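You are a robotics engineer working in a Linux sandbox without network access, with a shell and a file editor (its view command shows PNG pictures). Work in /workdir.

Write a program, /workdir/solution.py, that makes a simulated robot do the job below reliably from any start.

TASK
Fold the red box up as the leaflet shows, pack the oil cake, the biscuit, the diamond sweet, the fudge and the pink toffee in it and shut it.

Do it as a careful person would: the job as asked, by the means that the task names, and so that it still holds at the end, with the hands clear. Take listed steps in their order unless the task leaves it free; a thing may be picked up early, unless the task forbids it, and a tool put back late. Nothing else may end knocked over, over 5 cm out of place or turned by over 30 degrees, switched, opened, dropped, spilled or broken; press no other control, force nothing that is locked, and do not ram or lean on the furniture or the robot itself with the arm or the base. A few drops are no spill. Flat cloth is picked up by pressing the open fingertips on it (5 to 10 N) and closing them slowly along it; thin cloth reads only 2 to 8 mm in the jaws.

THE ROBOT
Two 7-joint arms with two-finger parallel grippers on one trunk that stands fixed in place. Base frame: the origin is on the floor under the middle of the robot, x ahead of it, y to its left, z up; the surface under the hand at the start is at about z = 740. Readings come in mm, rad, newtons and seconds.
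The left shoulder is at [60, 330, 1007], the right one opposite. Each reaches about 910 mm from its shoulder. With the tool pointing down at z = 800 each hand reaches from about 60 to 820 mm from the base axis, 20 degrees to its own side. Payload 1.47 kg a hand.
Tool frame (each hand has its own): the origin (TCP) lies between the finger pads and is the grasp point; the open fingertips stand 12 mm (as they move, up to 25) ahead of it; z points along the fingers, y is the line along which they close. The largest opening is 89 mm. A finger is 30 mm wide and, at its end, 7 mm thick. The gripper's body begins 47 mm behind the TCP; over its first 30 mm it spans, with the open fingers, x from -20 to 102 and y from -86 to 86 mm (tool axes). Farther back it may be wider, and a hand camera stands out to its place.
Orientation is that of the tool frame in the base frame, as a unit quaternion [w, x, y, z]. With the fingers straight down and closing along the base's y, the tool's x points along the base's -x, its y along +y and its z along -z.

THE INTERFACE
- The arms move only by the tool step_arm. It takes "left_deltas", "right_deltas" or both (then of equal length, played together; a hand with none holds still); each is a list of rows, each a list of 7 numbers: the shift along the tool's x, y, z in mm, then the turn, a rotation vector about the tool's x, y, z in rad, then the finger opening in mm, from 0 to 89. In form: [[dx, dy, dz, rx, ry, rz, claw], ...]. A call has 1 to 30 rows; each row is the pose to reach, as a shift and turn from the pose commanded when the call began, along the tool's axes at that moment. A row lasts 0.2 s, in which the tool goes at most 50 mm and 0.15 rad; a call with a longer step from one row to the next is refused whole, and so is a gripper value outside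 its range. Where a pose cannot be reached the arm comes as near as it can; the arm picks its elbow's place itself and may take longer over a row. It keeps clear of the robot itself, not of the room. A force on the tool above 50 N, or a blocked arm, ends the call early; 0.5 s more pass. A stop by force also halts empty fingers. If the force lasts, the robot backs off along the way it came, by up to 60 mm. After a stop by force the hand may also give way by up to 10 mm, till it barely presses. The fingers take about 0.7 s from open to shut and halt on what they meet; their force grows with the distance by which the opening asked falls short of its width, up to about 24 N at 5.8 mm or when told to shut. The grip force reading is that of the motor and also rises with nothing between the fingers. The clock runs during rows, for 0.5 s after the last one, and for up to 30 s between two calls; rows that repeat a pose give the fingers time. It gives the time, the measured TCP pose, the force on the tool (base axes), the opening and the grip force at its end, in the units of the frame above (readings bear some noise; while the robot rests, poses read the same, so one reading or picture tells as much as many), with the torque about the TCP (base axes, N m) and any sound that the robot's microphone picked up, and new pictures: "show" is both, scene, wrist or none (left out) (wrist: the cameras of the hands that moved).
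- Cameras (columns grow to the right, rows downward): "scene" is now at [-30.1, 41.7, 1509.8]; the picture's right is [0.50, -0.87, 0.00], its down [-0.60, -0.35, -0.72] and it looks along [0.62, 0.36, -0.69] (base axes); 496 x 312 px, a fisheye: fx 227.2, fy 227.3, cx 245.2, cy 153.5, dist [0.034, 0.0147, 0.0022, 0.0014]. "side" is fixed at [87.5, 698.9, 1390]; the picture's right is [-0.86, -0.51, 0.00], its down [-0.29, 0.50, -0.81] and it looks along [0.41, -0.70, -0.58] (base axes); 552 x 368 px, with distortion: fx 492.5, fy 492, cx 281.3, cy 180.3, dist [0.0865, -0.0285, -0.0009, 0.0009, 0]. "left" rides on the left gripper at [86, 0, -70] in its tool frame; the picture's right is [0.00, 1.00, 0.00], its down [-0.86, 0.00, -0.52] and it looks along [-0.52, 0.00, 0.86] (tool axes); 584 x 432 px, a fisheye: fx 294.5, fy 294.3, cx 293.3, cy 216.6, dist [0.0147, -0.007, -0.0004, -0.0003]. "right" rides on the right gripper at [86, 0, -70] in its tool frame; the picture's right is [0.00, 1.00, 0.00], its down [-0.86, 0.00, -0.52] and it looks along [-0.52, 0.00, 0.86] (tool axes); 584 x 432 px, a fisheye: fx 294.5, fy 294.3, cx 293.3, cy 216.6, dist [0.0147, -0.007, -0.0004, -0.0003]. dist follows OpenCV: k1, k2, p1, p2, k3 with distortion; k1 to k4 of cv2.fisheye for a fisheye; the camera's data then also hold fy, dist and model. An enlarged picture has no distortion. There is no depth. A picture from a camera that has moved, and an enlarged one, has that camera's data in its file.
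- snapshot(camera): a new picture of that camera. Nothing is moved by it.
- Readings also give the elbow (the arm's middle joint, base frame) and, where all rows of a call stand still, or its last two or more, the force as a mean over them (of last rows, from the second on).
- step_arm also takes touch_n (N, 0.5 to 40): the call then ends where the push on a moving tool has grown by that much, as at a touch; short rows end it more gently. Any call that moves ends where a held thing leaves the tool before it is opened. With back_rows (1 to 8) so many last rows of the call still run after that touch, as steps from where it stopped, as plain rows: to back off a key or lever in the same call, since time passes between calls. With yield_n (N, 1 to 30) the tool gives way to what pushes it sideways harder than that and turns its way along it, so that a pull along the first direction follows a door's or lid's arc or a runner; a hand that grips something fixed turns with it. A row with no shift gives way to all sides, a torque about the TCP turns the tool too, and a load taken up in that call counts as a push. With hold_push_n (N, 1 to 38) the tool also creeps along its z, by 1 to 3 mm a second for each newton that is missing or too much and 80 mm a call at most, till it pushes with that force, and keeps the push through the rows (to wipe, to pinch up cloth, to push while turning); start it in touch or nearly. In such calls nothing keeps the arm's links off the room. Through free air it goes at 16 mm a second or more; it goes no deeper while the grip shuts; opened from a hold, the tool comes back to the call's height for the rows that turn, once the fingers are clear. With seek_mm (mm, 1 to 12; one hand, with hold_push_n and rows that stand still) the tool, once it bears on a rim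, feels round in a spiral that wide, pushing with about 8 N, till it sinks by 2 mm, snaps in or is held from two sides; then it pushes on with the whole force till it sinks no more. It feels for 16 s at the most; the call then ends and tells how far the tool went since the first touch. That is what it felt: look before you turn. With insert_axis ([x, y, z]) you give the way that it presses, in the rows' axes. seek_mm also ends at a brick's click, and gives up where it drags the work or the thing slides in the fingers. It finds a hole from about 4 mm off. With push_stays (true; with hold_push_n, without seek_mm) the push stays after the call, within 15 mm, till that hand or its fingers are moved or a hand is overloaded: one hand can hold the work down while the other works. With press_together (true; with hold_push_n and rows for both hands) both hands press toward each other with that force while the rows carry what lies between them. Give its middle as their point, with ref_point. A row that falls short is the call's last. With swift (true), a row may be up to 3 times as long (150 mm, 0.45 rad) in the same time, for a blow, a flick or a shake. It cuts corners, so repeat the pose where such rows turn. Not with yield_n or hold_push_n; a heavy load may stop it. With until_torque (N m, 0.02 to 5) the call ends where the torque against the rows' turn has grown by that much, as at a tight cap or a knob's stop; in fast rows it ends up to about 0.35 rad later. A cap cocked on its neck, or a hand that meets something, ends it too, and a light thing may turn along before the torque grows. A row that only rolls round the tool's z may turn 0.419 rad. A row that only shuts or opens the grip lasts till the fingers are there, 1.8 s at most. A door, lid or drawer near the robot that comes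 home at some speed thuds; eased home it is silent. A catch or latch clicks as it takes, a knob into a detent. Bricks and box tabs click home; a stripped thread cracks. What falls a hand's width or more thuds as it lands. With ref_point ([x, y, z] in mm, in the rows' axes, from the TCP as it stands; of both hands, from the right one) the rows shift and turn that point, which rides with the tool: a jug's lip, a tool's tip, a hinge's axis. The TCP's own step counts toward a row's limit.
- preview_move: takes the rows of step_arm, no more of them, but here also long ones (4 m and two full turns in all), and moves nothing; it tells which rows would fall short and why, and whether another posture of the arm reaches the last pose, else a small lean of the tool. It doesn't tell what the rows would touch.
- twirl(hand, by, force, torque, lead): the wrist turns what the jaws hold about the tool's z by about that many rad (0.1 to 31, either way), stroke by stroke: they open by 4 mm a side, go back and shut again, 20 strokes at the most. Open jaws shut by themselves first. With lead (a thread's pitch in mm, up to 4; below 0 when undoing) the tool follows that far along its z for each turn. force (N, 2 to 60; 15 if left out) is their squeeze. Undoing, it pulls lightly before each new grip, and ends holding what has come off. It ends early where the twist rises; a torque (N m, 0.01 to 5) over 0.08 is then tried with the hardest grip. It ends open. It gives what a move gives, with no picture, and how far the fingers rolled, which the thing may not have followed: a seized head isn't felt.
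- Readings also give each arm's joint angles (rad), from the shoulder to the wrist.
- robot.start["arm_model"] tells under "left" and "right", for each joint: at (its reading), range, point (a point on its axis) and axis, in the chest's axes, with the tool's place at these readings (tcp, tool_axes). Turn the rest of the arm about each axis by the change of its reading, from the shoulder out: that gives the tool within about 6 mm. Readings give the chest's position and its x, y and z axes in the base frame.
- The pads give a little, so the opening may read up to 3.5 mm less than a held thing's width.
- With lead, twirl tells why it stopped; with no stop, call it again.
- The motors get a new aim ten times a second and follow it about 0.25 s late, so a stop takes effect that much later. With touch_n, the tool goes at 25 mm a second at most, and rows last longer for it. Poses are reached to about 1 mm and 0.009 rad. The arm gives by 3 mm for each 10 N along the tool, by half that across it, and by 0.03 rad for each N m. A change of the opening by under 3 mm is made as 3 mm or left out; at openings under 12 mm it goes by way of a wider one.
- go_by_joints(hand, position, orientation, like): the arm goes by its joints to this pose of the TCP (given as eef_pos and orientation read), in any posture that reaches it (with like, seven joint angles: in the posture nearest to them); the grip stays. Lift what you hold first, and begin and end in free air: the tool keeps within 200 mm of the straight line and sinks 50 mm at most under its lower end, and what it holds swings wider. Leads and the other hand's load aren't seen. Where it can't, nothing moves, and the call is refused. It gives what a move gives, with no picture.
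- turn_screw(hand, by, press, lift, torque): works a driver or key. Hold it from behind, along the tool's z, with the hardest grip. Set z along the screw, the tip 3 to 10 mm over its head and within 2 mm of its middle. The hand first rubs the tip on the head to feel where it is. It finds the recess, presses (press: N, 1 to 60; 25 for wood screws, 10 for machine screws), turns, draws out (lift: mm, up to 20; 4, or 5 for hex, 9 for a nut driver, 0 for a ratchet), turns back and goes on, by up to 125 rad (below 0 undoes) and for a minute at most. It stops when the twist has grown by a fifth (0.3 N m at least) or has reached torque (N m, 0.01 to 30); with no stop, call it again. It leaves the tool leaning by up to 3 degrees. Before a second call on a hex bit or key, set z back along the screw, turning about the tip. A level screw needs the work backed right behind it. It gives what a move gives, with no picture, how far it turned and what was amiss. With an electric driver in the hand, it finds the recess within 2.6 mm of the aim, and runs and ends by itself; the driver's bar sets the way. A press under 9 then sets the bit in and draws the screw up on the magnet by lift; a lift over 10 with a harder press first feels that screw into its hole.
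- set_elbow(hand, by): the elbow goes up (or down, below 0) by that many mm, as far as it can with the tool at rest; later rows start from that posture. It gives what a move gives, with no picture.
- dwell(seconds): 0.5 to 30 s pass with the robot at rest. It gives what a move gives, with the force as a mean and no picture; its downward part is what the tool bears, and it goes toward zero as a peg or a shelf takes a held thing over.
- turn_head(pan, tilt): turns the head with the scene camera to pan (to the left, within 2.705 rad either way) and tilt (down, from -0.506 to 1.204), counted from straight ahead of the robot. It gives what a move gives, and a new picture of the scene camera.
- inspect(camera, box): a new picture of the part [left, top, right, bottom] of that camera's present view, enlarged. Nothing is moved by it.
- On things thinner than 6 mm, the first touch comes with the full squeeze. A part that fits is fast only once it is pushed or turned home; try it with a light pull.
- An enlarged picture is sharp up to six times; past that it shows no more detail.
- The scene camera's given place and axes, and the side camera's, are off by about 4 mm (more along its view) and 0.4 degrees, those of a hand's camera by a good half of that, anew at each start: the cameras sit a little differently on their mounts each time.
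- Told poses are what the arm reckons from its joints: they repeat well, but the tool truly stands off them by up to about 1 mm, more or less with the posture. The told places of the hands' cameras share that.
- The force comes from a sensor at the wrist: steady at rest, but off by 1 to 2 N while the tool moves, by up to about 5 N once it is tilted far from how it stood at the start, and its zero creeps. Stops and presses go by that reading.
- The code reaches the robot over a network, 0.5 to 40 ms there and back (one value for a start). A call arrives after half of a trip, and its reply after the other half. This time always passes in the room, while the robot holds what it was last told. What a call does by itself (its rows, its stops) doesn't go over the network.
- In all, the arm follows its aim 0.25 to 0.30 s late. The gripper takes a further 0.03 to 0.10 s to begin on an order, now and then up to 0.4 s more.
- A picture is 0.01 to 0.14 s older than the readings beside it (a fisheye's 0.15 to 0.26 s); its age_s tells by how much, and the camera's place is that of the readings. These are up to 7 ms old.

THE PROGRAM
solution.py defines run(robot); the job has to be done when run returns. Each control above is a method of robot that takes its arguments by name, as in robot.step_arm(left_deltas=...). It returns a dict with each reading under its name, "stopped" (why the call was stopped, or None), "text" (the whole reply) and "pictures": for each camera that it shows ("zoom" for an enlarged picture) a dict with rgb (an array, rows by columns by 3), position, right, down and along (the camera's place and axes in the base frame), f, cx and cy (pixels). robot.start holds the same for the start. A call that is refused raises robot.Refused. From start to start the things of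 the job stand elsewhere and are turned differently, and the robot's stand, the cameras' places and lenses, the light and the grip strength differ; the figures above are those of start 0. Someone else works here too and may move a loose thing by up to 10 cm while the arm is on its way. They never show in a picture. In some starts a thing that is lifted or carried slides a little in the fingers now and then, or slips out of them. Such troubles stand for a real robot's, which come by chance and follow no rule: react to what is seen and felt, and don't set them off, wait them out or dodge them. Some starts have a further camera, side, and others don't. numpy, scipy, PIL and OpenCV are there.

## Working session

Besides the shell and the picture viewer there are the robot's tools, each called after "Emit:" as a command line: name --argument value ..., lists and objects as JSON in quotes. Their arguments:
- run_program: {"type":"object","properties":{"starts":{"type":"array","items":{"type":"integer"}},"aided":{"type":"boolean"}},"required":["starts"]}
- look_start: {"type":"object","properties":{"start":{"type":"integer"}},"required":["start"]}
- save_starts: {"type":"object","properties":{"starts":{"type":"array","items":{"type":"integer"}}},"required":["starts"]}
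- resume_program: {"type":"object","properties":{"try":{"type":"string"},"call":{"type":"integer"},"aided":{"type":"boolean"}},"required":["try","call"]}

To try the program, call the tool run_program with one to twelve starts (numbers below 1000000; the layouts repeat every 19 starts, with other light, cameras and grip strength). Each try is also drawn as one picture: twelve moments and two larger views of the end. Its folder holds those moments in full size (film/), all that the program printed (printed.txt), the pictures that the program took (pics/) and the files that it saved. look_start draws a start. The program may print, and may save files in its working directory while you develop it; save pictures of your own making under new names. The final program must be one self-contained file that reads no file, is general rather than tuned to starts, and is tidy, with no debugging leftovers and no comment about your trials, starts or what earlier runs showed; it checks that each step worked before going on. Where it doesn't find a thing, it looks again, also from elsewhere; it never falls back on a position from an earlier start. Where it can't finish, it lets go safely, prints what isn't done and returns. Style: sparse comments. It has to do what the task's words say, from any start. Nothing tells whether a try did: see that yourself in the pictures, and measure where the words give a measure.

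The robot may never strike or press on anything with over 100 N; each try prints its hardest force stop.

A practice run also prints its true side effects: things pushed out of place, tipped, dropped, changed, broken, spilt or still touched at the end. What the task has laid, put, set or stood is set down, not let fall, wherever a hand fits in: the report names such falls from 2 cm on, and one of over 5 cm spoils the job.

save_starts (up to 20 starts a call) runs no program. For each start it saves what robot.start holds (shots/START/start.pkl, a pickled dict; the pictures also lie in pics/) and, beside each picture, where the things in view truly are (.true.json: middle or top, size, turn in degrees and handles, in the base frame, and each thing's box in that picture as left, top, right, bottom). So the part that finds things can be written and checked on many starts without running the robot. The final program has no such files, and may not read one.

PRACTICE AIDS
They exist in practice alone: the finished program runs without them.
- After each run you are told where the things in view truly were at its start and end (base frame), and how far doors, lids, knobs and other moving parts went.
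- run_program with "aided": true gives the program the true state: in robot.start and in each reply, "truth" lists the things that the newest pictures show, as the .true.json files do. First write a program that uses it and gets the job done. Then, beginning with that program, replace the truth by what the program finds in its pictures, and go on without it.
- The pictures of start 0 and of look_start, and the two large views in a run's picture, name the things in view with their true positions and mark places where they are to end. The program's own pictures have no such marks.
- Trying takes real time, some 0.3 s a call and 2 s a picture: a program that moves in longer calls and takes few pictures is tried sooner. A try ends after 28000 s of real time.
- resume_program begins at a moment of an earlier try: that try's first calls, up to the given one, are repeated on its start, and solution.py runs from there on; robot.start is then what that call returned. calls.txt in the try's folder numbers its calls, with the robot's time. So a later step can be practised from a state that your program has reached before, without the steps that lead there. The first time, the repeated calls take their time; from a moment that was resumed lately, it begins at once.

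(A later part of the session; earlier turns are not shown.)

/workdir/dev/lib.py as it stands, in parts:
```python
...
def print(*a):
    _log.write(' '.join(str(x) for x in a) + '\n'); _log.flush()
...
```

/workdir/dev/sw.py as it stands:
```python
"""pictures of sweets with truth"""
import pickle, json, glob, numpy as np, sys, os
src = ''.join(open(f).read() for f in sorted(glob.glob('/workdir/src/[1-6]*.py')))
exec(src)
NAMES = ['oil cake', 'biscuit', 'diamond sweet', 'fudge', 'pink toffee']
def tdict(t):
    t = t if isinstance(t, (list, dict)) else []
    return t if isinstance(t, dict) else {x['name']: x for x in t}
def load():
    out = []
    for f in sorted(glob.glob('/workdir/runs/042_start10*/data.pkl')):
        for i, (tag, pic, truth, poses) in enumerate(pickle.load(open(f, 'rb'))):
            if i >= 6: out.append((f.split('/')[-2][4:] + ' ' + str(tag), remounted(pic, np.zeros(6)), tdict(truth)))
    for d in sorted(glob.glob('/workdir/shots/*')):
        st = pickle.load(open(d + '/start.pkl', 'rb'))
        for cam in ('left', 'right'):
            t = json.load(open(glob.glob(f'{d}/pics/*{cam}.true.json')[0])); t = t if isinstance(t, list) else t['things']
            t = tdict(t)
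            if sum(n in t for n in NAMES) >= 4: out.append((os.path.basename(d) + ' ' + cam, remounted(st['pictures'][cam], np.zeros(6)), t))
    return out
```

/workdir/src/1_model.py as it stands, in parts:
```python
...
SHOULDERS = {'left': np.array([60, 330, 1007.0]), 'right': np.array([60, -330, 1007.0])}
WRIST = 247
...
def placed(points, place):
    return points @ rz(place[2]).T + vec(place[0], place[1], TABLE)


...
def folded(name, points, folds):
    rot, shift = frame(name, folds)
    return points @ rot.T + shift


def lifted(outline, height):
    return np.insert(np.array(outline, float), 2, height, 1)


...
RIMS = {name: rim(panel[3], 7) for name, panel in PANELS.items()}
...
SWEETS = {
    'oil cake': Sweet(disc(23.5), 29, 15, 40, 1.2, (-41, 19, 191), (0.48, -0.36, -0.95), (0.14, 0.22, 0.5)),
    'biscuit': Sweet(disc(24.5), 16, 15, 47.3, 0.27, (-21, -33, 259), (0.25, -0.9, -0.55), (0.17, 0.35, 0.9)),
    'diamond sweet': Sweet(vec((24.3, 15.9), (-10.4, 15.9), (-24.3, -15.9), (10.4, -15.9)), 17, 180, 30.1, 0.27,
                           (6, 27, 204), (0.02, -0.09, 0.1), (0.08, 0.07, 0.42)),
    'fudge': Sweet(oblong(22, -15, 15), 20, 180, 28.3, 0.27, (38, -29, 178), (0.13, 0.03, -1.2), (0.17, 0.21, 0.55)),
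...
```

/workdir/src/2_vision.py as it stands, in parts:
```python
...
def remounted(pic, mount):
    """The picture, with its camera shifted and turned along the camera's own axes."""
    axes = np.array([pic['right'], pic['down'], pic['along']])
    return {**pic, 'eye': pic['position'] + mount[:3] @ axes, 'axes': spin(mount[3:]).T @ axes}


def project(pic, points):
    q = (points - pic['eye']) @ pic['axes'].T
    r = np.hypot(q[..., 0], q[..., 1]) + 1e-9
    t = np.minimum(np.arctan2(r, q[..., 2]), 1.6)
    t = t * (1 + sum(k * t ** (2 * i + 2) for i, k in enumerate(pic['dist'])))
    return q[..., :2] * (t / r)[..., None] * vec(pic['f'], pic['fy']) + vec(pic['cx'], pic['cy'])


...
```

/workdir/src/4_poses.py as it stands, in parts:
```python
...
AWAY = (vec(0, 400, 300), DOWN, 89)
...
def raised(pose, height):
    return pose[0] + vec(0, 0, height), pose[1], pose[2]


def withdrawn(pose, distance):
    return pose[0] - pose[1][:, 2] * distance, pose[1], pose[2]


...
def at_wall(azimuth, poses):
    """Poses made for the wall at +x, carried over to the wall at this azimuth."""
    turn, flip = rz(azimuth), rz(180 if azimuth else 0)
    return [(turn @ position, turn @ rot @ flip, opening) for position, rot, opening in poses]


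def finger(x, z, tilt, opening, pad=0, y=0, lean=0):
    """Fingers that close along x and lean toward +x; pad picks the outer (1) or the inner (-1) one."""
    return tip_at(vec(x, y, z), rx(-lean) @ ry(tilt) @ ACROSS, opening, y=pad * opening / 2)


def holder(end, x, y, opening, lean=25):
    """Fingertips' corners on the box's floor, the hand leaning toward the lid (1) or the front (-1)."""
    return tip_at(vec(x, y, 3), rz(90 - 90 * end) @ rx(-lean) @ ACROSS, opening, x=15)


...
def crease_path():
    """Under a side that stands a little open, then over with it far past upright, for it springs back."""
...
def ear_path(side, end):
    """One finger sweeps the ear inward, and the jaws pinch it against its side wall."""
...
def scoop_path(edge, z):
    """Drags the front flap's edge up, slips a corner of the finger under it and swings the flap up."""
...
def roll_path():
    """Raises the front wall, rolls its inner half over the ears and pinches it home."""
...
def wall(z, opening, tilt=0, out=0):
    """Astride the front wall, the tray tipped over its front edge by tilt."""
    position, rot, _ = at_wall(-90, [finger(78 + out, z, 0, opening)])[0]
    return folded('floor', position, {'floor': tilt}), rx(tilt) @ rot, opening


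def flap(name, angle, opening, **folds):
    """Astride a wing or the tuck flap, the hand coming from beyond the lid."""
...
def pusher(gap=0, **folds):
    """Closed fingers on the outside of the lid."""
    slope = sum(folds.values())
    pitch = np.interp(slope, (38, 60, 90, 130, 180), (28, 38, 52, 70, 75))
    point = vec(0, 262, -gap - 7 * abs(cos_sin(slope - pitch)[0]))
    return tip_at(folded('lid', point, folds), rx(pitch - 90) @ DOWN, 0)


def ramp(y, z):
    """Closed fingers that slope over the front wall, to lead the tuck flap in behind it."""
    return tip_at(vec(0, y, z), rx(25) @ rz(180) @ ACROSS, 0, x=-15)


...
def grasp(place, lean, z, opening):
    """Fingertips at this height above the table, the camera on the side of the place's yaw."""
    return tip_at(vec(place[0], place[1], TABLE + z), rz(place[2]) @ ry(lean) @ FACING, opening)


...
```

Emit:
run_program --starts '[0,1,7,17]' --aided true

```text
start 0: the program ran to its end; ended at 197 s after 97 calls; force stops 0; side effects: none; picture: runs/057_start0/film.png
truly, at the start (base frame, mm): red box middle [463.0, -102.0, 741.0], turned 172.0 degrees; oil cake middle [423.0, 190.0, 762.0], turned -88.0 degrees; red box inside top [462.0, -103.0, 743.0], turned 172.0 degrees; biscuit middle [462.0, 263.0, 756.0], turned -88.0 degrees; diamond sweet middle [505.0, 193.0, 756.0], turned -80.0 degrees; fudge middle [544.0, 266.0, 758.0], turned -4.0 degrees; pink toffee middle [587.0, 196.0, 757.0], turned -95.0 degrees; cotton wick middle [495.0, 402.0, 757.0], turned 90.0 degrees; oil cup middle [496.0, 474.0, 751.0], turned 90.0 degrees; cotton wick middle [445.0, 402.0, 757.0], turned 90.0 degrees; cotton wick middle [545.0, 402.0, 757.0], turned 90.0 degrees; cotton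 wick middle [395.0, 402.0, 757.0], turned 90.0 degrees; oil cup middle [392.0, 474.0, 751.0], turned 90.0 degrees; oil cup middle [444.0, 550.0, 751.0], turned 90.0 degrees; cotton wick middle [345.0, 402.0, 757.0], turned 90.0 degrees; oil cup middle [548.0, 550.0, 751.0], turned 90.0 degrees
truly, at the end (base frame, mm): red box middle [404.0, -76.0, 741.0], turned -178.0 degrees; oil cake middle [423.0, 190.0, 762.0], turned -88.0 degrees; red box inside top [404.0, -78.0, 743.0], turned -178.0 degrees; biscuit middle [462.0, 263.0, 756.0], turned -88.0 degrees; diamond sweet middle [505.0, 193.0, 756.0], turned -80.0 degrees; fudge middle [544.0, 266.0, 758.0], turned -4.0 degrees; pink toffee middle [587.0, 196.0, 757.0], turned -95.0 degrees; red box right back ear middle [318.0, -184.0, 766.0], turned to -18.4 degrees (shut 90.0, open 0.0); red box back wall middle [408.0, -183.0, 741.0], turned to 0.0 degrees (shut 90.0, open 0.0); red box right side middle [323.0, -79.0, 767.0], turned to 89.5 degrees (shut 90.0, open 0.0); red box right lid wing middle [316.0, -291.0, 742.0], turned to 0.2 degrees (shut 90.0, open 0.0); red box left back ear middle [462.0, -156.0, 768.0], turned to 82.9 degrees (shut 90.0, open 0.0); red box lid middle [412.0, -284.0, 741.0], turned to -0.0 degrees (shut 90.0, open 0.0); red box left front ear middle [493.0, 33.0, 766.0], turned to -20.1 degrees (shut 90.0, open 0.0); red box left side middle [487.0, -73.0, 767.0], turned to 86.5 degrees (shut 90.0, open 0.0); red box inner wall middle [398.0, 87.0, 742.0], turned to 0.1 degrees (shut 90.0, open 0.0)
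truly, parts that move: red box right front ear turns from 90 (shut) to 0 (open) degrees: -0 at the start, -44.4 to -0 on the way, -22.9 at the end; red box right side turns from 90 (shut) to 0 (open) degrees: -0 at the start, -0 to 150.8 on the way, 89.5 at the end; red box front wall turns from 90 (shut) to 0 (open) degrees: -0 at the start, -0 to -0 on the way, 0 at the end; red box lid flap turns from 90 (shut) to 0 (open) degrees: 0 at the start, 0 to 0.4 on the way, 0.3 at the end; red box right back ear turns from 90 (shut) to 0 (open) degrees: 0 at the start, -44.4 to 0 on the way, -18.4 at the end; red box back wall turns from 90 (shut) to 0 (open) degrees: -0 at the start, -0 to 0.2 on the way, 0 at the end; red box right lid wing turns from 90 (shut) to 0 (open) degrees: 0 at the start, 0 to 0.2 on the way, 0.2 at the end; red box left side turns from 90 (shut) to 0 (open) degrees: -0 at the start, -0 to 149.4 on the way, 86.5 at the end
Gave up: the box's floor was not felt. Not done: fold the tray, fold the lid, find the sweets, pack the oil cake, pack the biscuit, pack the diamond sweet, pack the fudge, pack the pink toffee, shut the box

start 1: the program ran to its end; ended at 713 s after 326 calls; force stops 3, the hardest at 65 N; side effects: none; picture: runs/057_start1/film.png
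truly, at the start (base frame, mm): red box middle [466.0, -104.0, 741.0], turned -91.0 degrees; oil cake middle [642.0, 264.0, 762.0], turned 102.0 degrees; red box inside top [468.0, -104.0, 743.0], turned -91.0 degrees; biscuit middle [617.0, 185.0, 756.0], turned 102.0 degrees; diamond sweet middle [562.0, 247.0, 756.0], turned 110.0 degrees; fudge middle [536.0, 168.0, 758.0], turned -174.0 degrees; pink toffee middle [482.0, 230.0, 757.0], turned 95.0 degrees; red box back wall middle [573.0, -106.0, 741.0], turned to -0.0 degrees (shut 90.0, open 0.0); red box left back ear middle [574.0, 1.0, 741.0], turned to 0.0 degrees (shut 90.0, open 0.0); red box left side middle [468.0, 3.0, 741.0], turned to -0.0 degrees (shut 90.0, open 0.0); cotton wick middle [445.0, 352.0, 757.0], turned 90.0 degrees; cotton wick middle [395.0, 352.0, 757.0], turned 90.0 degrees; cotton wick middle [495.0, 352.0, 757.0], turned 90.0 degrees; red box right back ear middle [570.0, -212.0, 741.0], turned to 0.0 degrees (shut 90.0, open 0.0); red box right side middle [464.0, -210.0, 741.0], turned to -0.0 degrees (shut 90.0, open 0.0); red box lid middle [674.0, -108.0, 741.0], turned to 0.0 degrees (shut 90.0, open 0.0)
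truly, at the end (base frame, mm): red box middle [484.0, -104.0, 741.0], turned -174.0 degrees; oil cake middle [522.0, -119.0, 757.0], turned -153.0 degrees; red box inside top [485.0, -106.0, 743.0], turned -174.0 degrees; biscuit middle [501.0, -66.0, 751.0], turned -84.0 degrees; diamond sweet middle [482.0, -129.0, 751.0], turned -117.0 degrees; fudge middle [443.0, -78.0, 753.0], turned -176.0 degrees; pink toffee middle [440.0, -137.0, 752.0], turned -174.0 degrees; red box lid flap middle [504.0, -288.0, 916.0], turned to 85.8 degrees (shut 90.0, open 0.0); red box right lid wing middle [419.0, -258.0, 851.0], turned to 77.7 degrees (shut 90.0, open 0.0); red box left lid wing middle [579.0, -241.0, 852.0], turned to 82.4 degrees (shut 90.0, open 0.0); red box lid middle [501.0, -264.0, 839.0], turned to 18.0 degrees (shut 90.0, open 0.0); red box wall top middle [476.0, -26.0, 792.0], turned to 83.9 degrees (shut 90.0, open 0.0); red box right side middle [403.0, -113.0, 767.0], turned to 88.9 degrees (shut 90.0, open 0.0); red box inner wall middle [477.0, -30.0, 768.0], turned to 95.2 degrees (shut 90.0, open 0.0); red box right back ear middle [439.0, -190.0, 767.0], turned to 84.9 degrees (shut 90.0, open 0.0); red box front wall middle [476.0, -23.0, 767.0], turned to 89.5 degrees (shut 90.0, open 0.0)
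truly, parts that move: red box back wall turns from 90 (shut) to 0 (open) degrees: -0 at the start, -0.1 to 38.5 on the way, 38.5 at the end; red box left back ear turns from 90 (shut) to 0 (open) degrees: 0 at the start, -27.9 to 152 on the way, 85 at the end; red box left side turns from 90 (shut) to 0 (open) degrees: -0 at the start, -0 to 146.8 on the way, 89 at the end; red box right back ear turns from 90 (shut) to 0 (open) degrees: 0 at the start, -41.9 to 150.5 on the way, 84.9 at the end; red box right side turns from 90 (shut) to 0 (open) degrees: -0 at the start, -0 to 150.1 on the way, 88.9 at the end; red box lid turns from 90 (shut) to 0 (open) degrees: 0 at the start, -0.9 to 41.1 on the way, 18 at the end; red box front wall turns from 90 (shut) to 0 (open) degrees: -0 at the start, -0 to 90.6 on the way, 89.5 at the end; red box left lid wing turns from 90 (shut) to 0 (open) degrees: 0 at the start, 0 to 139.4 on the way, 82.4 at the end
Gave up: could not shut the lid. Not done: shut the box

start 7: the program ran to its end; ended at 456 s after 210 calls; force stops 0; side effects: none; picture: runs/057_start7/film.png
truly, at the start (base frame, mm): red box middle [514.0, -292.0, 741.0], turned 173.0 degrees; oil cake middle [599.0, 124.0, 762.0], turned 109.0 degrees; red box inside top [514.0, -294.0, 743.0], turned 173.0 degrees; biscuit middle [584.0, 43.0, 756.0], turned 109.0 degrees; diamond sweet middle [521.0, 97.0, 756.0], turned 117.0 degrees; fudge middle [506.0, 16.0, 758.0], turned -167.0 degrees; pink toffee middle [444.0, 70.0, 757.0], turned 102.0 degrees; red box left side middle [620.0, -305.0, 741.0], turned to -0.0 degrees (shut 90.0, open 0.0); red box front wall middle [526.0, -186.0, 741.0], turned to -0.0 degrees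 (shut 90.0, open 0.0); red box left front ear middle [632.0, -198.0, 741.0], turned to -0.0 degrees (shut 90.0, open 0.0); red box wall top middle [529.0, -158.0, 741.0], turned to -0.0 degrees (shut 90.0, open 0.0); red box inner wall middle [533.0, -130.0, 741.0], turned to 0.0 degrees (shut 90.0, open 0.0); red box back wall middle [502.0, -399.0, 741.0], turned to -0.0 degrees (shut 90.0, open 0.0); red box right side middle [408.0, -280.0, 741.0], turned to -0.0 degrees (shut 90.0, open 0.0); red box left back ear middle [608.0, -410.0, 741.0], turned to 0.0 degrees (shut 90.0, open 0.0); red box right front ear middle [420.0, -174.0, 741.0], turned to -0.0 degrees (shut 90.0, open 0.0)
truly, at the end (base frame, mm): red box middle [443.0, -175.0, 741.0], turned -180.0 degrees; oil cake middle [599.0, 124.0, 762.0], turned 109.0 degrees; red box inside top [443.0, -177.0, 743.0], turned -180.0 degrees; biscuit middle [584.0, 43.0, 756.0], turned 109.0 degrees; diamond sweet middle [521.0, 97.0, 756.0], turned 117.0 degrees; fudge middle [506.0, 16.0, 758.0], turned -167.0 degrees; pink toffee middle [444.0, 70.0, 757.0], turned 102.0 degrees; red box wall top middle [443.0, -96.0, 792.0], turned to 86.4 degrees (shut 90.0, open 0.0); red box lid flap middle [443.0, -409.0, 880.0], turned to 86.0 degrees (shut 90.0, open 0.0); red box right lid wing middle [363.0, -350.0, 834.0], turned to 82.4 degrees (shut 90.0, open 0.0); red box left lid wing middle [523.0, -350.0, 834.0], turned to 81.9 degrees (shut 90.0, open 0.0); red box lid middle [443.0, -358.0, 817.0], turned to -0.4 degrees (shut 90.0, open 0.0); red box inner wall middle [443.0, -100.0, 767.0], turned to 92.8 degrees (shut 90.0, open 0.0); red box right side middle [361.0, -175.0, 767.0], turned to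 89.1 degrees (shut 90.0, open 0.0); red box front wall middle [443.0, -93.0, 767.0], turned to 89.4 degrees (shut 90.0, open 0.0); red box left side middle [525.0, -175.0, 767.0], turned to 89.6 degrees (shut 90.0, open 0.0)
truly, parts that move: red box left side turns from 90 (shut) to 0 (open) degrees: -0 at the start, -0 to 147.3 on the way, 89.6 at the end; red box front wall turns from 90 (shut) to 0 (open) degrees: -0 at the start, -0 to 90.6 on the way, 89.4 at the end; red box left front ear turns from 90 (shut) to 0 (open) degrees: -0 at the start, -29.7 to 149.9 on the way, 89.6 at the end; red box wall top turns from 90 (shut) to 0 (open) degrees: -0 at the start, -0 to 93.5 on the way, 86.4 at the end; red box inner wall turns from 90 (shut) to 0 (open) degrees: 0 at the start, 0 to 109 on the way, 92.8 at the end; red box back wall turns from 90 (shut) to 0 (open) degrees: -0 at the start, -0 to 0.3 on the way, 0.1 at the end; red box right side turns from 90 (shut) to 0 (open) degrees: -0 at the start, -0 to 146.7 on the way, 89.1 at the end; red box left back ear turns from 90 (shut) to 0 (open) degrees: 0 at the start, -29.6 to 151.2 on the way, 85.3 at the end
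Gave up: could not fold the lid's flaps. Not done: fold the lid, find the sweets, pack the oil cake, pack the biscuit, pack the diamond sweet, pack the fudge, pack the pink toffee, shut the box

start 17: the program ran to its end; ended at 503 s after 230 calls; force stops 0; side effects: none; picture: runs/057_start17/film.png
truly, at the start (base frame, mm): red box middle [381.0, -150.0, 741.0], turned -83.0 degrees; oil cake middle [380.0, 39.0, 762.0], turned -72.0 degrees; red box inside top [383.0, -149.0, 743.0], turned -83.0 degrees; biscuit middle [396.0, 120.0, 756.0], turned -72.0 degrees; diamond sweet middle [458.0, 65.0, 756.0], turned -64.0 degrees; fudge middle [474.0, 146.0, 758.0], turned 12.0 degrees; pink toffee middle [535.0, 90.0, 757.0], turned -79.0 degrees; red box back wall middle [487.0, -136.0, 741.0], turned to -0.0 degrees (shut 90.0, open 0.0); cotton wick middle [445.0, 252.0, 757.0], turned 90.0 degrees; cotton wick middle [395.0, 252.0, 757.0], turned 90.0 degrees; cotton wick middle [495.0, 252.0, 757.0], turned 90.0 degrees; leaf-lined board middle [446.0, 99.0, 744.0], turned -72.0 degrees; red box left back ear middle [472.0, -30.0, 741.0], turned to 0.0 degrees (shut 90.0, open 0.0); red box left side middle [367.0, -44.0, 741.0], turned to 0.0 degrees (shut 90.0, open 0.0); red box right back ear middle [500.0, -241.0, 741.0], turned to 0.0 degrees (shut 90.0, open 0.0); red box right side middle [395.0, -255.0, 741.0], turned to -0.0 degrees (shut 90.0, open 0.0)
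truly, at the end (base frame, mm): red box middle [453.0, -150.0, 741.0], turned -180.0 degrees; oil cake middle [380.0, 39.0, 762.0], turned -72.0 degrees; red box inside top [453.0, -152.0, 743.0], turned -180.0 degrees; biscuit middle [396.0, 120.0, 756.0], turned -72.0 degrees; diamond sweet middle [458.0, 65.0, 756.0], turned -64.0 degrees; fudge middle [474.0, 146.0, 758.0], turned 12.0 degrees; pink toffee middle [535.0, 90.0, 757.0], turned -79.0 degrees; red box lid flap middle [454.0, -386.0, 878.0], turned to 86.0 degrees (shut 90.0, open 0.0); red box wall top middle [453.0, -72.0, 792.0], turned to 86.0 degrees (shut 90.0, open 0.0); red box right lid wing middle [374.0, -326.0, 833.0], turned to 82.7 degrees (shut 90.0, open 0.0); red box left lid wing middle [533.0, -326.0, 833.0], turned to 82.1 degrees (shut 90.0, open 0.0); red box lid middle [454.0, -334.0, 816.0], turned to -0.6 degrees (shut 90.0, open 0.0); red box inner wall middle [453.0, -75.0, 767.0], turned to 93.1 degrees (shut 90.0, open 0.0); red box right side middle [371.0, -150.0, 767.0], turned to 89.3 degrees (shut 90.0, open 0.0); red box front wall middle [453.0, -68.0, 767.0], turned to 89.4 degrees (shut 90.0, open 0.0); red box left side middle [535.0, -150.0, 767.0], turned to 89.1 degrees (shut 90.0, open 0.0)
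truly, parts that move: red box back wall turns from 90 (shut) to 0 (open) degrees: -0 at the start, -0 to 0.3 on the way, 0 at the end; red box left back ear turns from 90 (shut) to 0 (open) degrees: 0 at the start, -37.8 to 151.2 on the way, 84.6 at the end; red box left side turns from 90 (shut) to 0 (open) degrees: 0 at the start, 0 to 149.2 on the way, 89.1 at the end; red box right back ear turns from 90 (shut) to 0 (open) degrees: 0 at the start, -31.8 to 152.9 on the way, 84.9 at the end; red box right side turns from 90 (shut) to 0 (open) degrees: -0 at the start, -0 to 147.7 on the way, 89.3 at the end; red box lid turns from 90 (shut) to 0 (open) degrees: 0 at the start, -0.8 to 13.5 on the way, -0.6 at the end; red box front wall turns from 90 (shut) to 0 (open) degrees: -0 at the start, -0 to 90.6 on the way, 89.4 at the end; red box left lid wing turns from 90 (shut) to 0 (open) degrees: 0 at the start, -0.3 to 139.3 on the way, 82.1 at the end
Gave up: could not fold the lid's flaps. Not done: fold the lid, find the sweets, pack the oil cake, pack the biscuit, pack the diamond sweet, pack the fudge, pack the pink toffee, shut the box
```

```bash
cd /workdir && W=170 ./L 057_start0 . | tail -22; echo; W=170 ./L 057_start1/ . | sed -n '/raise_lid ()/,$p' | grep -E "==|see|ERR|STOP|ODD|HEARD|REFUSED|Error|real|squeeze|shut" | cut -c1-170 | head -120
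```

```text
   == look  -> None [404.3 -74.3 181.9] err=[-1.4 -1.7 -0.1] {'side(1,)': 89, 'side(-1,)': 86, 'ear(-1,1)': 82} [0.79]
   == fold_ear (-1, 1) -> True [404.3 -74.3 181.9]   
[82] 166.2 fold_ear<g  |l F=[-0.1  0.  -0.1] w=59.7 |r F=[0.1 0.2 0.8] w=24.3 q=[-145   41  152  178    2   37   99]
[83] 167.4 touch<holding  |l F=[-0.3 -0.1  0.4] w=59.7
[84] 168.9 holding<fold_ear  |l F=[ 2.2 -2.9  8.8] w=60.9 gf=2.9
[85] 171.0 holding<fold_ear  |l F=[ 2.  -4.6 17.4] w=61.5 gf=7.1
[86] 172.5 holding<fold_ear  |l F=[ 2.3 -2.7 24. ] w=62.4 gf=8.8
[87] 174.6 fold_ear<g  |r F=[ 0.4 -0.2  1. ] w=24.3 ERR=[-61.1 -76.8   8.7] q=[-154   27  171  178   34   27   76] ODD right hand out of reach, approached as far as the a
[88] 178.5 fold_ear<g  |r F=[0.5 0.3 0.8] w=55.5 ERR=[-62.  -76.1   9. ] q=[-168   49  161  175    7   54   84] LS=86 RBE=-18
[89] 179.7 holding<fold_ear  |l F=[ 0.3  0.2 -0.3] w=60.0 left-tool
[90] 180.6 holding<fold_ear  |l F=[ 0.3 -0.   0. ] w=60.0
[91] 182.8 park<overview  |l F=[ 0.6 -0.8  0. ] w=88.8 |r F=[-0.1 -0.   0.5] w=88.8 ERR=[-62.3 -76.8   8.7]
[92]  picture<overview snapshot
   == look  -> None [405.2 -75.3 182. ] err=[-1.2 -0.6  0. ] {'side(1,)': 89, 'ear(1,1)': 82, 'side(-1,)': 85} [0.79]
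   == fold_ear (1, 1) -> True [405.2 -75.3 182. ]   
[93] 187.1 swing<turn_left go_by_joints |l F=[ 0.6 -0.3  0.1] w=88.8 q=[ 35  -9   0 131   0  58 -53]
[94] 189.9 fold_ear<g  |l F=[ 0.3 -0.   0.2] w=23.7 |r F=[0.3 0.3 0.8] w=59.7 ERR=[-60.7 -76.3   9.1] ERRrot=[ -2.   2. -10.]
[95] 191.4 touch<holding  |r F=[0.6 0.4 0.9] w=59.7 ERR=[-61.3 -76.9   8.7]
[96] 194.1 let_go<g  |r F=[ 0.2 -0.1  1. ] w=69.6
[97] 196.9 let_go<g  |l F=[-0.6 -0.3 -0.2] w=33.6
   == let_go () -> None [405.2 -75.3 182. ]   
real 513
cut: 'runs/057_start1/*/log.txt': No such file or directory
```

```bash
cd /workdir && cat > L <<'EOF'
#!/bin/bash
# ./L run pattern : print matching log lines
d=runs/$1; [ -d $d ] && f=$d/log.txt || f=$(ls runs/$1*/log.txt)
cat $f | grep -E "${2:-.}" | cut -c1-${W:-200}
EOF
W=900 ./L 057_start0 '^\[87'; W=150 ./L 057_start1 . | sed -n '/raise_lid ()/,$p' | grep -E "==|see|ERR|STOP|ODD|HEARD|REFUSED|Error|real|squeeze|shut" | head -48
```

```text
[87] 174.6 fold_ear<g  |r F=[ 0.4 -0.2  1. ] w=24.3 ERR=[-61.1 -76.8   8.7] q=[-154   27  171  178   34   27   76] ODD right hand out of reach, approached as far as the arm can: row 2 (row 2: the arm would meet the robot's body; short by 9.0 mm and 0.0 rad)
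   == raise_lid () -> None [ 450. -132.  180.]   
   == look  -> None [ 446.8 -130.8  180.4] err=[ 1.2 -0.2  0.4] {'back': 40, 'wing(1,)': 83, 'wing(-1,)': 83, 'tuck': 85} [0.93]
   == fold_lid () -> True [ 446.8 -130.8  180.4]   
      see oil cake [638.4 257.6   0. ] 0.63 err=[-3.6 -6.4] 0
      see biscuit [615.6 185.6   0. ] 0.59 err=[-1.4  0.6] 0
      see diamond sweet [561.6 248.4  75. ] 0.63 err=[-0.4  1.4] -2
      see fudge [536.  169.2   6. ] 0.77 err=[-0.   1.2] 0
      see pink toffee [481.2 231.2   9. ] 0.79 err=[-0.8  1.2] 4
      see oil cake [640. 260.   0.] 0.69 err=[-2. -4.] 0
      see biscuit [615.2 186.    0. ] 0.56 err=[-1.8  1. ] 0
      see diamond sweet [560. 248.  75.] 0.58 err=[-2.  1.] -2
   == spot ('oil cake',) -> None [ 446.8 -130.8  180.4]   
[214] 472.5 squeeze<pick  |l F=[0.6 0.3 2.1] w=40.7 gf=2.6
[215] 474.0 squeeze<pick  |l F=[0.8 0.3 3.4] w=39.6 gf=3.9
   == pick ('oil cake', array([640., 260., 270.]), 0, np.float64(63.0)) -> True [ 446.8 -130.8  180.4]   
   == put ('oil cake', array([ 488. , -149.6,  371.4]), 0) -> True [ 446.8 -130.8  180.4]   
   == look  -> None [ 447.2 -130.4  180.3] err=[ 0.8 -0.6  0.3]  [0.9]
      see oil cake [ 486.4 -150.4    0. ] 0.42 err=[ 1.4 -0.4] -0
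   == spot ('oil cake',) -> None [ 447.2 -130.4  180.3]   
   == pack ('oil cake',) -> None [ 447.2 -130.4  180.3]   
      see biscuit [615.6 185.6   0. ] 0.47 err=[-1.4  0.6] 0
      see diamond sweet [560.4 248.8  75. ] 0.7 err=[-1.6  1.8] -2
      see fudge [535.6 168.8   0. ] 0.69 err=[-0.4  0.8] -6
   == spot ('biscuit',) -> None [ 447.2 -130.4  180.3]   
[232] 506.8 squeeze<pick  |l F=[0.3 0.2 0.8] w=47.9
[233] 508.3 squeeze<pick  |l F=[0.3 0.2 0.8] w=47.9 gf=4.6
   == pick ('biscuit', array([615.6, 185.6, 270. ]), 0, np.float64(65.0)) -> True [ 447.2 -130.4  180.3]   
   == put ('biscuit', array([468. , -97.3, 439.3]), 0) -> True [ 447.2 -130.4  180.3]   
   == look  -> None [ 447.1 -130.6  180.4] err=[ 1.9 -0.4  0.4]  [0.93]
      see biscuit [468.4 -96.5   0. ] 0.53 err=[-0.6 -1.5] -0
      see oil cake [ 484.8 -150.4    0. ] 0.36 err=[-0.2 -0.4] -0
   == spot ('biscuit',) -> None [ 447.1 -130.6  180.4]   
   == pack ('biscuit',) -> None [ 447.1 -130.6  180.4]   
      see diamond sweet [561.2 248.4  75. ] 0.62 err=[-0.8  1.4] -2
      see fudge [535.2 168.4   6. ] 0.81 err=[-0.8  0.4] 0
      see pink toffee [480.8 230.8   0. ] 0.82 err=[-1.2  0.8] -5
   == spot ('diamond sweet',) -> None [ 447.1 -130.6  180.4]   
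[250] 543.9 squeeze<pick  |l F=[0.3 0.1 1. ] w=32.0 gf=4.9
   == pick ('diamond sweet', array([561.2, 248.4, 255. ]), 0, np.float64(47.8)) -> True [ 447.1 -130.6  180.4]   
   == put ('diamond sweet', array([ 441.3, -157.7,  384.4]), 0) -> True [ 447.1 -130.6  180.4]   
   == look  -> None [ 447.1 -130.9  180.4] err=[ 1.9 -0.1  0.4]  [0.93]
      see diamond sweet [ 441.7 -158.1   27. ] 0.6 err=[-2.3 -2.1] 2
      see oil cake [ 483.6 -151.2    0. ] 0.43 err=[-1.4 -1.2] -0
      see biscuit [469.2 -96.1   0. ] 0.56 err=[ 0.2 -1.1] -0
   == spot ('diamond sweet',) -> None [ 447.1 -130.9  180.4]   
   == pack ('diamond sweet',) -> None [ 447.1 -130.9  180.4]   
      see fudge [535.6 171.6   6. ] 0.47 err=[-0.4  3.6] 0
      see pink toffee [481.2 230.4   6. ] 0.82 err=[-0.8  0.4] 1
```

```bash
cd /workdir && W=230 ./L 057_start1 . | sed -n "/pack ('pink/,\$p" | head -30; echo; W=200 ./L 057_start7 . | sed -n '/roll_front ()/,$p' | head -22
```

```text
   == pack ('pink toffee',) -> None [ 446.8 -131.   180.3]   
[295] 633.4 fly<shut  |l F=[ 0.3 -0.1  0.8] w=0.0
[296] 636.9 shut<g  |l F=[0.4 0.1 1.1] w=0.0 |r F=[-0.7 -0.5 -0.4] w=0.0
[297] 638.4 touch<shut  |l F=[0.7 0.1 1.2] w=0.0
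[298] 639.3 shut<g  |l F=[ 3.2 -1.   8.8] w=0.0
[299] 643.2 shut<g  |r F=[0.6 2.2 3.1] w=9.7 STOP stopped in row 17 (right hand): the force on the tool passed its limit at 65 N (the readings are from after the stop); the commanded pose is now the measured on ODD stops so far: 1
[300] 646.4 let_go<g  |r F=[-0.8 -0.4 -0.5] w=20.2 ODD stops so far: 1, the hardest at 65 N
[301] 649.5 let_go<g  |l F=[0.2 0.3 0.7] w=10.1 ODD stops so far: 1, the hardest at 65 N
   == let_go () -> None [ 446.8 -131.   180.3]   
[302] 652.8 overview<look  |r F=[-0.7 -0.6 -0.1] w=88.9 ERR=[-0.7  1.5 -4.3] ODD stops so far: 1, the hardest at 65 N
[303] 656.4 fly<overview  |l F=[0.4 0.2 0.7] w=88.9 ODD stops so far: 1, the hardest at 65 N L=16
[304]  picture<overview snapshot
   == look  -> None [ 460.6 -121.2  182.7] err=[ 0.4 -0.8  0.7]  [0.67]
[305] 660.1 fly<shut  |l F=[0.4 0.1 0.8] w=0.0 ODD stops so far: 1, the hardest at 65 N
[306] 662.8 shut<g  |l F=[0.6 0.1 0.9] w=0.0 |r F=[-0.4 -0.5 -0.5] w=0.0 ERR=[-0.8  1.9 -3.2] ODD stops so far: 1, the hardest at 65 N
[307] 664.1 touch<shut  |l F=[ 1.  -0.3  1.2] w=0.0 ODD stops so far: 1, the hardest at 65 N
[308] 665.1 shut<g  |l F=[ 2.  -1.   8.4] w=0.0 ODD stops so far: 1, the hardest at 65 N
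[309] 668.9 shut<g  |r F=[0.3 3.5 4.9] w=0.4 STOP stopped in row 17 (right hand): the force on the tool passed its limit at 56 N (the readings are from after the stop); the commanded pose is now the measured on ODD stops so far: 2
[310] 672.5 let_go<g  |r F=[-0.7 -0.4 -0.5] w=10.1 ERR=[-1.8  0.3 -2.1] ERRrot=[ 6. -8. -1.] ODD stops so far: 2, the hardest at 65 N
[311] 675.5 let_go<g  |l F=[0.3 0.5 1. ] w=10.1 ODD stops so far: 2, the hardest at 65 N
   == let_go () -> None [ 460.6 -121.2  182.7]   
[312] 678.1 overview<look  |r F=[-0.8 -0.2 -0.4] w=88.9 ERR=[-1.9  0.1 -3.6] ODD stops so far: 2, the hardest at 65 N
[313] 681.7 fly<overview  |l F=[0.4 0.3 0.7] w=88.6 ODD stops so far: 2, the hardest at 65 N L=17
[314]  picture<overview snapshot
   == look  -> None [ 472.5 -113.2  184.1] err=[-0.5 -0.8  0.1]  [0.67]
[315] 685.4 fly<shut  |l F=[0.4 0.2 0.9] w=0.0 ODD stops so far: 2, the hardest at 65 N
[316] 688.9 shut<g  |l F=[0.8 0.3 1.3] w=0.0 |r F=[-0.4 -0.4 -0.7] w=0.0 ERR=[-1.   0.6 -2.8] ODD stops so far: 2, the hardest at 65 N
[317] 690.2 touch<shut  |l F=[ 0.8 -0.1  1.2] w=0.0 ODD stops so far: 2, the hardest at 65 N
[318] 691.2 shut<g  |l F=[ 1.8 -1.5  8.3] w=0.0 ODD stops so far: 2, the hardest at 65 N
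[319] 695.1 shut<g  |r F=[0.1 2.8 4. ] w=0.7 STOP stopped in row 17 (right hand): the force on the tool passed its limit at 60 N (the readings are from after the stop); the commanded pose is now the measured on ODD stops so far: 3

   == roll_front () -> True [ 448.9 -283.7  179.5]   
[151] 295.6 fly<grip_wall  |l F=[-0.2  0.5 -0.3] w=39.2
[152] 297.7 grip_wall<g  |l F=[-0.   0.1  0.3] w=9.5
   == grip_wall () -> True [ 448.9 -283.7  179.5]   
[153] 300.8 slide<fold_lid  |l F=[-0.1 -0.1  0.2] w=9.2 ERR=[-1.4 -0.3 -1.7] <red box [440.0, -176.0, 742.0] 180.0 0>
[154] 303.8 fold_lid<g  |r F=[0.4 0.  0.3] w=59.9
[155] 305.8 take_flap<fold_wing  |r F=[ 0.7  0.4 -0.5] w=59.9
[156] 308.1 tip_tray<take_flap  |l F=[-0.1 -0.   0.2] w=9.2 <red box [441.0, -163.0, 783.0] -180.0 30>
[157] 310.4 take_flap<fold_wing  |r F=[ 0.9  0.5 -0.1] w=2.9
[158] 312.6 tip_tray<take_flap  |l F=[-0.6 -2.7  0.3] w=9.5 |r F=[0.9 2.4 0.1] w=2.9 <red box [442.0, -174.0, 743.0] -180.0 1>
[159] 317.8 fold_wing<g  |r F=[ 0.9  0.3 -0.3] w=2.9
[160] 323.5 fold_wing<g  |r F=[1.5 0.4 0.7] w=5.6 RLW=84 L=3
[161] 329.5 fold_wing<g  |r F=[0.6 1.1 1.8] w=3.2 RLW=140 LF=-5 L=6
[162] 335.1 fold_wing<g  |r F=[0.9 1.6 2.2] w=3.2
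[163] 339.8 fold_wing<g  |r F=[0.3 0.1 0.5] w=40.0 RLW=83
   == fold_wing (1,) -> True [ 440. -174.  180.]   
[164] 343.1 take_flap<fold_wing  |r F=[0.9 0.  0. ] w=88.7 LF=-1
[165] 344.9 take_flap<fold_wing  |r F=[0.9 0.1 0.1] w=2.9
[166] 350.8 fold_wing<g  |r F=[-1.  -0.1  0.4] w=4.9 LLW=87
[167] 356.8 fold_wing<g  |r F=[-2.9  4.   5. ] w=3.2 q=[  37  -17  -42  158   38    4 -171] LLW=139 LF=-11
[168] 362.4 fold_wing<g  |r F=[-2.5  3.9  4.8] w=3.2 q=[  37  -17  -42  158   38    4 -171]
[169] 367.6 fold_wing<g  |r F=[0.1 0.  0. ] w=40.0 LLW=82
```

View /workdir/runs/057_start1/film.png

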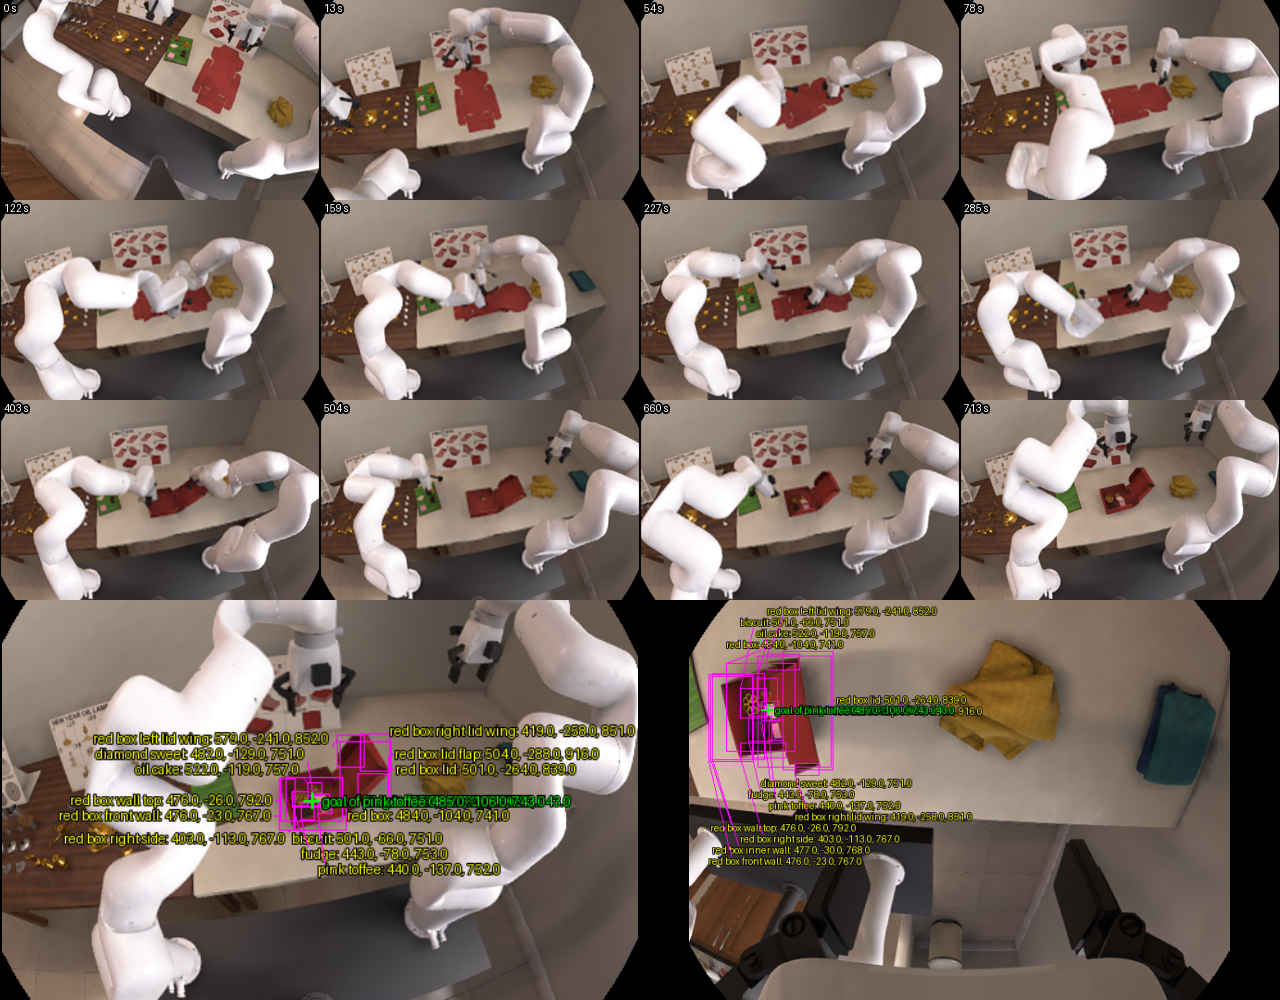

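```bash
cd /workdir && grep -n -A8 "^def pusher" dev/*.py | cut -c1-220 | head -30; grep -n -A4 "^def ramp" dev/*.py | cut -c1-220 | head; grep -l "ramp out" runs/*/solution.py; W=600 ./L 057_start1 '^\[299'; W=200 ./L 057_start7 . | sed -n '/fold_wing (-1/,$p' | head -20
```

```text
dev/job.py:130:def pusher(y, off, **A):
dev/job.py-131-    phi = sum(A.values()); beta = np.interp(phi, [38, 60, 90, 130, 180], [28, 38, 52, 70, 75])
dev/job.py-132-    Q, t = frame('L', A); R = rx(beta - 90) @ D
dev/job.py-133-    return Q @ V(0, y, -off - 7 * abs(np.cos(np.radians(phi - beta)))) + t - R[:, 2] * reach(0), R, 0
dev/job.py-134-def ramp(dz=0, dy=0):
dev/job.py-135-    R = rx(25) @ T0 @ FLIP
dev/job.py-136-    return V(0, -72.5 + dy, 57 + dz) - R @ V(-15, 0, reach(0)), R, 0
dev/job.py:134:def ramp(dz=0, dy=0):
dev/job.py-135-    R = rx(25) @ T0 @ FLIP
dev/job.py-136-    return V(0, -72.5 + dy, 57 + dz) - R @ V(-15, 0, reach(0)), R, 0
runs/040_start14/solution.py
[299] 643.2 shut<g  |r F=[0.6 2.2 3.1] w=9.7 STOP stopped in row 17 (right hand): the force on the tool passed its limit at 65 N (the readings are from after the stop); the commanded pose is now the measured on ODD stops so far: 1, the hardest at 65 N <red box [459.0, -122.0, 743.0] -177.0 1> <oil cake [496.0, -139.0, 760.0] -156.0 1> <biscuit [477.0, -85.0, 752.0] -86.0 1> <diamond sweet [455.0, -147.0, 754.0] -119.0 1> <fudge [419.0, -94.0, 754.0] -178.0 1> <pink toffee [413.0, -153.0, 754.0] -177.0 1> WT=86 IW=93 L=41
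   == fold_wing (-1,) -> True [ 440. -174.  180.]   
[170] 370.6 take_flap<fold_tuck  |r F=[ 0.7 -0.1  0.1] w=88.7 LF=-1
[171] 372.4 take_flap<fold_tuck  |r F=[ 1.1 -0.7  0.1] w=3.2 L=-0
[172] 377.1 fold_tuck<g  |r F=[-0.1  3.9  1.1] w=2.9 LF=145
[173] 381.7 fold_tuck<g  |r F=[0.1 4.  0.9] w=2.9
[174] 386.3 fold_tuck<g  |r F=[0.4 3.8 0.7] w=2.9
[175] 389.0 fold_tuck<g  |r F=[-0.   0.3  0.3] w=50.0 LF=86
   == fold_tuck () -> True [ 440. -174.  180.]   
[176] 391.5 raise_lid<g  |r F=[ 0.5 -0.4  0.2] w=0.0
[177] 393.5 tip_tray<raise_lid  |l F=[0.1 0.  0.1] w=9.2 |r F=[ 0.7 -0.1  0.1] w=0.0 <red box [440.0, -167.0, 777.0] -180.0 25>
[178] 394.8 raise_lid<g  |r F=[0.5 0.1 0. ] w=0.0
[179] 396.6 tip_tray<raise_lid  |l F=[ 0.1 -0.1  0.4] w=9.2 |r F=[0.5 0.2 0. ] w=0.0 <red box [442.0, -175.0, 742.0] -180.0 0> L=3
[180] 402.1 raise_lid<g  |r F=[ 0.3  0.4 -0.1] w=0.0 L=13
[181] 404.1 raise_lid<g  |r F=[ 0.1 -0.2  0.3] w=0.0 ERRrot=[ 3. -9.  4.] L=0
[182] 405.1 raise_lid<g  |r F=[ 0.5 -0.4 -0.1] w=0.0
   == raise_lid () -> None [ 440. -174.  180.]   
[183] 406.8 release_wall<fold_lid  |l F=[-0.3  0.6  0.4] w=30.4
[184] 409.4 overview<look  |r F=[-0.1 -0.5  0.4] w=88.7
[185] 411.4 fly<overview  |l F=[0.3 0.7 0.4] w=88.7 ERRrot=[-6.  8.  2.]
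[186]  picture<overview snapshot
```

```bash
cd /workdir && W=200 ./L 057_start7 '==|STOP|ODD' | tail -12;  W=200 ./L 057_start17 '==|STOP|ODD|ERR' | tail -16; cat > dev/pic.py <<'EOF'
"""python3 dev/pic.py RUN n1 n2 ... : snapshots with the model drawn in -> v/a.png"""
import sys; sys.path.insert(0, '/workdir/dev')
from sw import *
D = {e['n']: e for e in pickle.load(open(f'/workdir/runs/{sys.argv[1]}/data.pkl', 'rb'))}
ims = []
for n in map(int, sys.argv[2:]):
    e = D[n]; pic = remounted(e['pic'], e['mounts'][e['cam']]); im = np.ascontiguousarray(pic['rgb']).copy()
    for name, (pts, _) in RIMS.items():
        for u, v in project(pic, placed(folded(name, lifted(pts, 3), e['folds']), e['place'])): cv2.circle(im, (int(u), int(v)), 0, (0, 255, 255), -1)
    ims.append(cv2.copyMakeBorder(im, 0, 432 - im.shape[0], 0, 584 - im.shape[1], 0))
cv2.imwrite('/workdir/v/a.png', np.hstack(ims)[..., ::-1])
EOF
python3 dev/pic.py 057_start7 186
```

```text
   == look  -> None [ 439.1 -172.9  181.1] err=[ 1.9 -2.1  1.1] {'back': 39, 'wing(1,)': 0, 'wing(-1,)': 83, 'tuck': 85} [0.74]
   == fold_lid () -> False [ 439.1 -172.9  181.1]   
   == grip_wall () -> True [ 439.1 -172.9  181.1]   
   == fold_wing (1,) -> False [ 440. -174.  180.]   
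   == look  -> None [ 441.9 -172.8  181.2] err=[ 2.1 -2.2  1.2] {'back': 39, 'wing(1,)': 0, 'wing(-1,)': 83, 'tuck': 85} [0.74]
   == fold_lid () -> False [ 441.9 -172.8  181.2]   
   == grip_wall () -> True [ 441.9 -172.8  181.2]   
   == fold_wing (1,) -> False [ 440. -174.  180.]   
   == look  -> None [ 441.  -172.5  181.1] err=[ 2.  -2.5  1.1] {'back': 37, 'wing(1,)': 0, 'wing(-1,)': 83, 'tuck': 85} [0.78]
   == fold_lid () -> False [ 441.  -172.5  181.1]   
[210] 456.3 let_go<g  |l F=[-0.  -0.3  0.1] w=88.7 ERR=[ -0.6   0.5 -24.7] ODD left hand out of reach, approached as far as the arm can: row 9 (row 9: the arm is stretched; short by 7.0 mm and 0.0 rad
   == let_go () -> None [ 441.  -172.5  181.1]   
   == grip_wall () -> True [ 453.3 -242.2  181.7]   
   == fold_wing (1,) -> True [ 450. -150.  180.]   
   == fold_wing (-1,) -> True [ 450. -150.  180.]   
   == fold_tuck () -> True [ 450. -150.  180.]   
   == raise_lid () -> None [ 450. -150.  180.]   
   == look  -> None [ 450.3 -147.7  181.5] err=[ 0.7 -2.3  1.5] {'back': 39, 'wing(1,)': 0, 'wing(-1,)': 83, 'tuck': 85} [0.78]
   == fold_lid () -> False [ 450.3 -147.7  181.5]   
   == grip_wall () -> True [ 450.3 -147.7  181.5]   
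   == fold_wing (1,) -> False [ 450. -150.  180.]   
   == look  -> None [ 452.  -147.7  181.5] err=[ 1.  -2.3  1.5] {'back': 37, 'wing(1,)': 0, 'wing(-1,)': 83, 'tuck': 85} [0.79]
   == fold_lid () -> False [ 452.  -147.7  181.5]   
   == grip_wall () -> True [ 452.  -147.7  181.5]   
   == fold_wing (1,) -> False [ 450. -150.  180.]   
   == look  -> None [ 452.3 -147.1  181.4] err=[ 0.7 -2.9  1.4] {'back': 36, 'wing(1,)': 0, 'wing(-1,)': 83, 'tuck': 85} [0.81]
   == fold_lid () -> False [ 452.3 -147.1  181.4]   
   == let_go () -> None [ 452.3 -147.1  181.4]   
```

View /workdir/v/a.png

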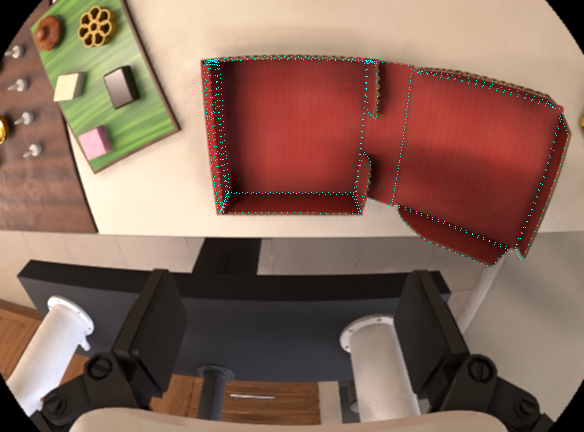

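```bash
cd /workdir && python3 - <<'EOF'
import sys; sys.path.insert(0, '/workdir/dev')
from sw import *
np.set_printoptions(suppress=True, linewidth=200, precision=0)
def ext(name, poses, hand, places):
    W = np.array([p - WRIST * R[:, 2] for p, R, _ in poses])
    out = set()
    for pl in places:
        d = np.linalg.norm(placed(W, pl) - SHOULDERS[hand], axis=1); out |= {(d.argmin(), 'min'), (d.argmax(), 'max')}
    d = np.linalg.norm(placed(W, (450, -130, 180)) - SHOULDERS[hand], axis=1)
    print(hand, name, [(W[i].round().tolist(), k, round(d[i])) for i, k in sorted(out) if not 330 < d[i] < 600])
P = [(400, -80, 180), (450, -280, 180), (500, -130, 190)]
st = lambda az: at_wall(az, [finger(139.5, 5, 6, 40, 1), raised(finger(139.5, 5, 6, 40, 1), 90)])
ext('side', crease_path() + st(0), 'left', P); ext('side', at_wall(180, crease_path()) + st(180), 'right', P)
ext('ears', ear_path(1, -1) + ear_path(-1, -1), 'left', P); ext('ears', ear_path(1, 1) + ear_path(-1, 1), 'right', P)
ext('hold', [raised(h, z) for z in (0, 70) for h in (holder(-1, 20, 0, 0), holder(-1, 20, -30, 60), holder(-1, -20, -30, 60))], 'left', P)
ext('hold', [raised(h, z) for z in (0, 70) for h in (holder(1, -20, 0, 0), holder(1, 20, 30, 60), holder(1, -20, 30, 60))], 'right', P)
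ext('front', at_wall(-90, roll_path() + sum(scoop_path(182, -2), [])) + [wall(90, 0)], 'left', P)
F = [flap(('wing', s), a, 0, back=b) for s in (1, -1) for a in (0, 45, 90, 142) for b in (45, 50)] + [flap(('wing', 1), 0, 0, back=b) for b in (60, 90)]
F += [raised(withdrawn(flap(('wing', 1), 0, 60, floor=30), 100), 60), raised(withdrawn(flap(('wing', -1), 0, 60, back=37), 100), 60), raised(withdrawn(flap('tuck', 0, 60, back=37), 100), 60)] + [withdrawn(flap(('wing', s), 85, 40, back=47), 90) for s in (1, -1)]
F += [flap('tuck', a, 0, back=np.interp(a, (0, 60, 145), (35, 32, 6))) for a in range(0, 146, 29)]
ext('flaps', F, 'right', P)
ext('push', [raised(withdrawn(pusher(35, back=40), 70), 40), pusher(back=90, lid=35), pusher(back=90, lid=90), pusher(160, back=90, lid=90), AWAY], 'right', P)
ext('pack', [grasp(s.slot, 0, z, 40) [0:3] for s in SWEETS.values() for z in (-740, 66 - 740)] + [wall(90, 30), ramp(-65.5, 80)], 'left', P)
EOF
```

```text
left side []
right side [([-233.0, 15.0, 276.0], 'max', 650)]
left ears []
right ears [([134.0, 223.0, 275.0], 'min', 257)]
left hold []
right hold []
left front []
right flaps [([168.0, 309.0, 358.0], 'min', 263), ([168.0, 277.0, 376.0], 'min', 259), ([150.0, 82.0, 431.0], 'min', 314), ([-167.0, 500.0, 377.0], 'max', 642)]
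right push []
left pack [([-41.0, 19.0, 337.0], 'max', 648)]
```

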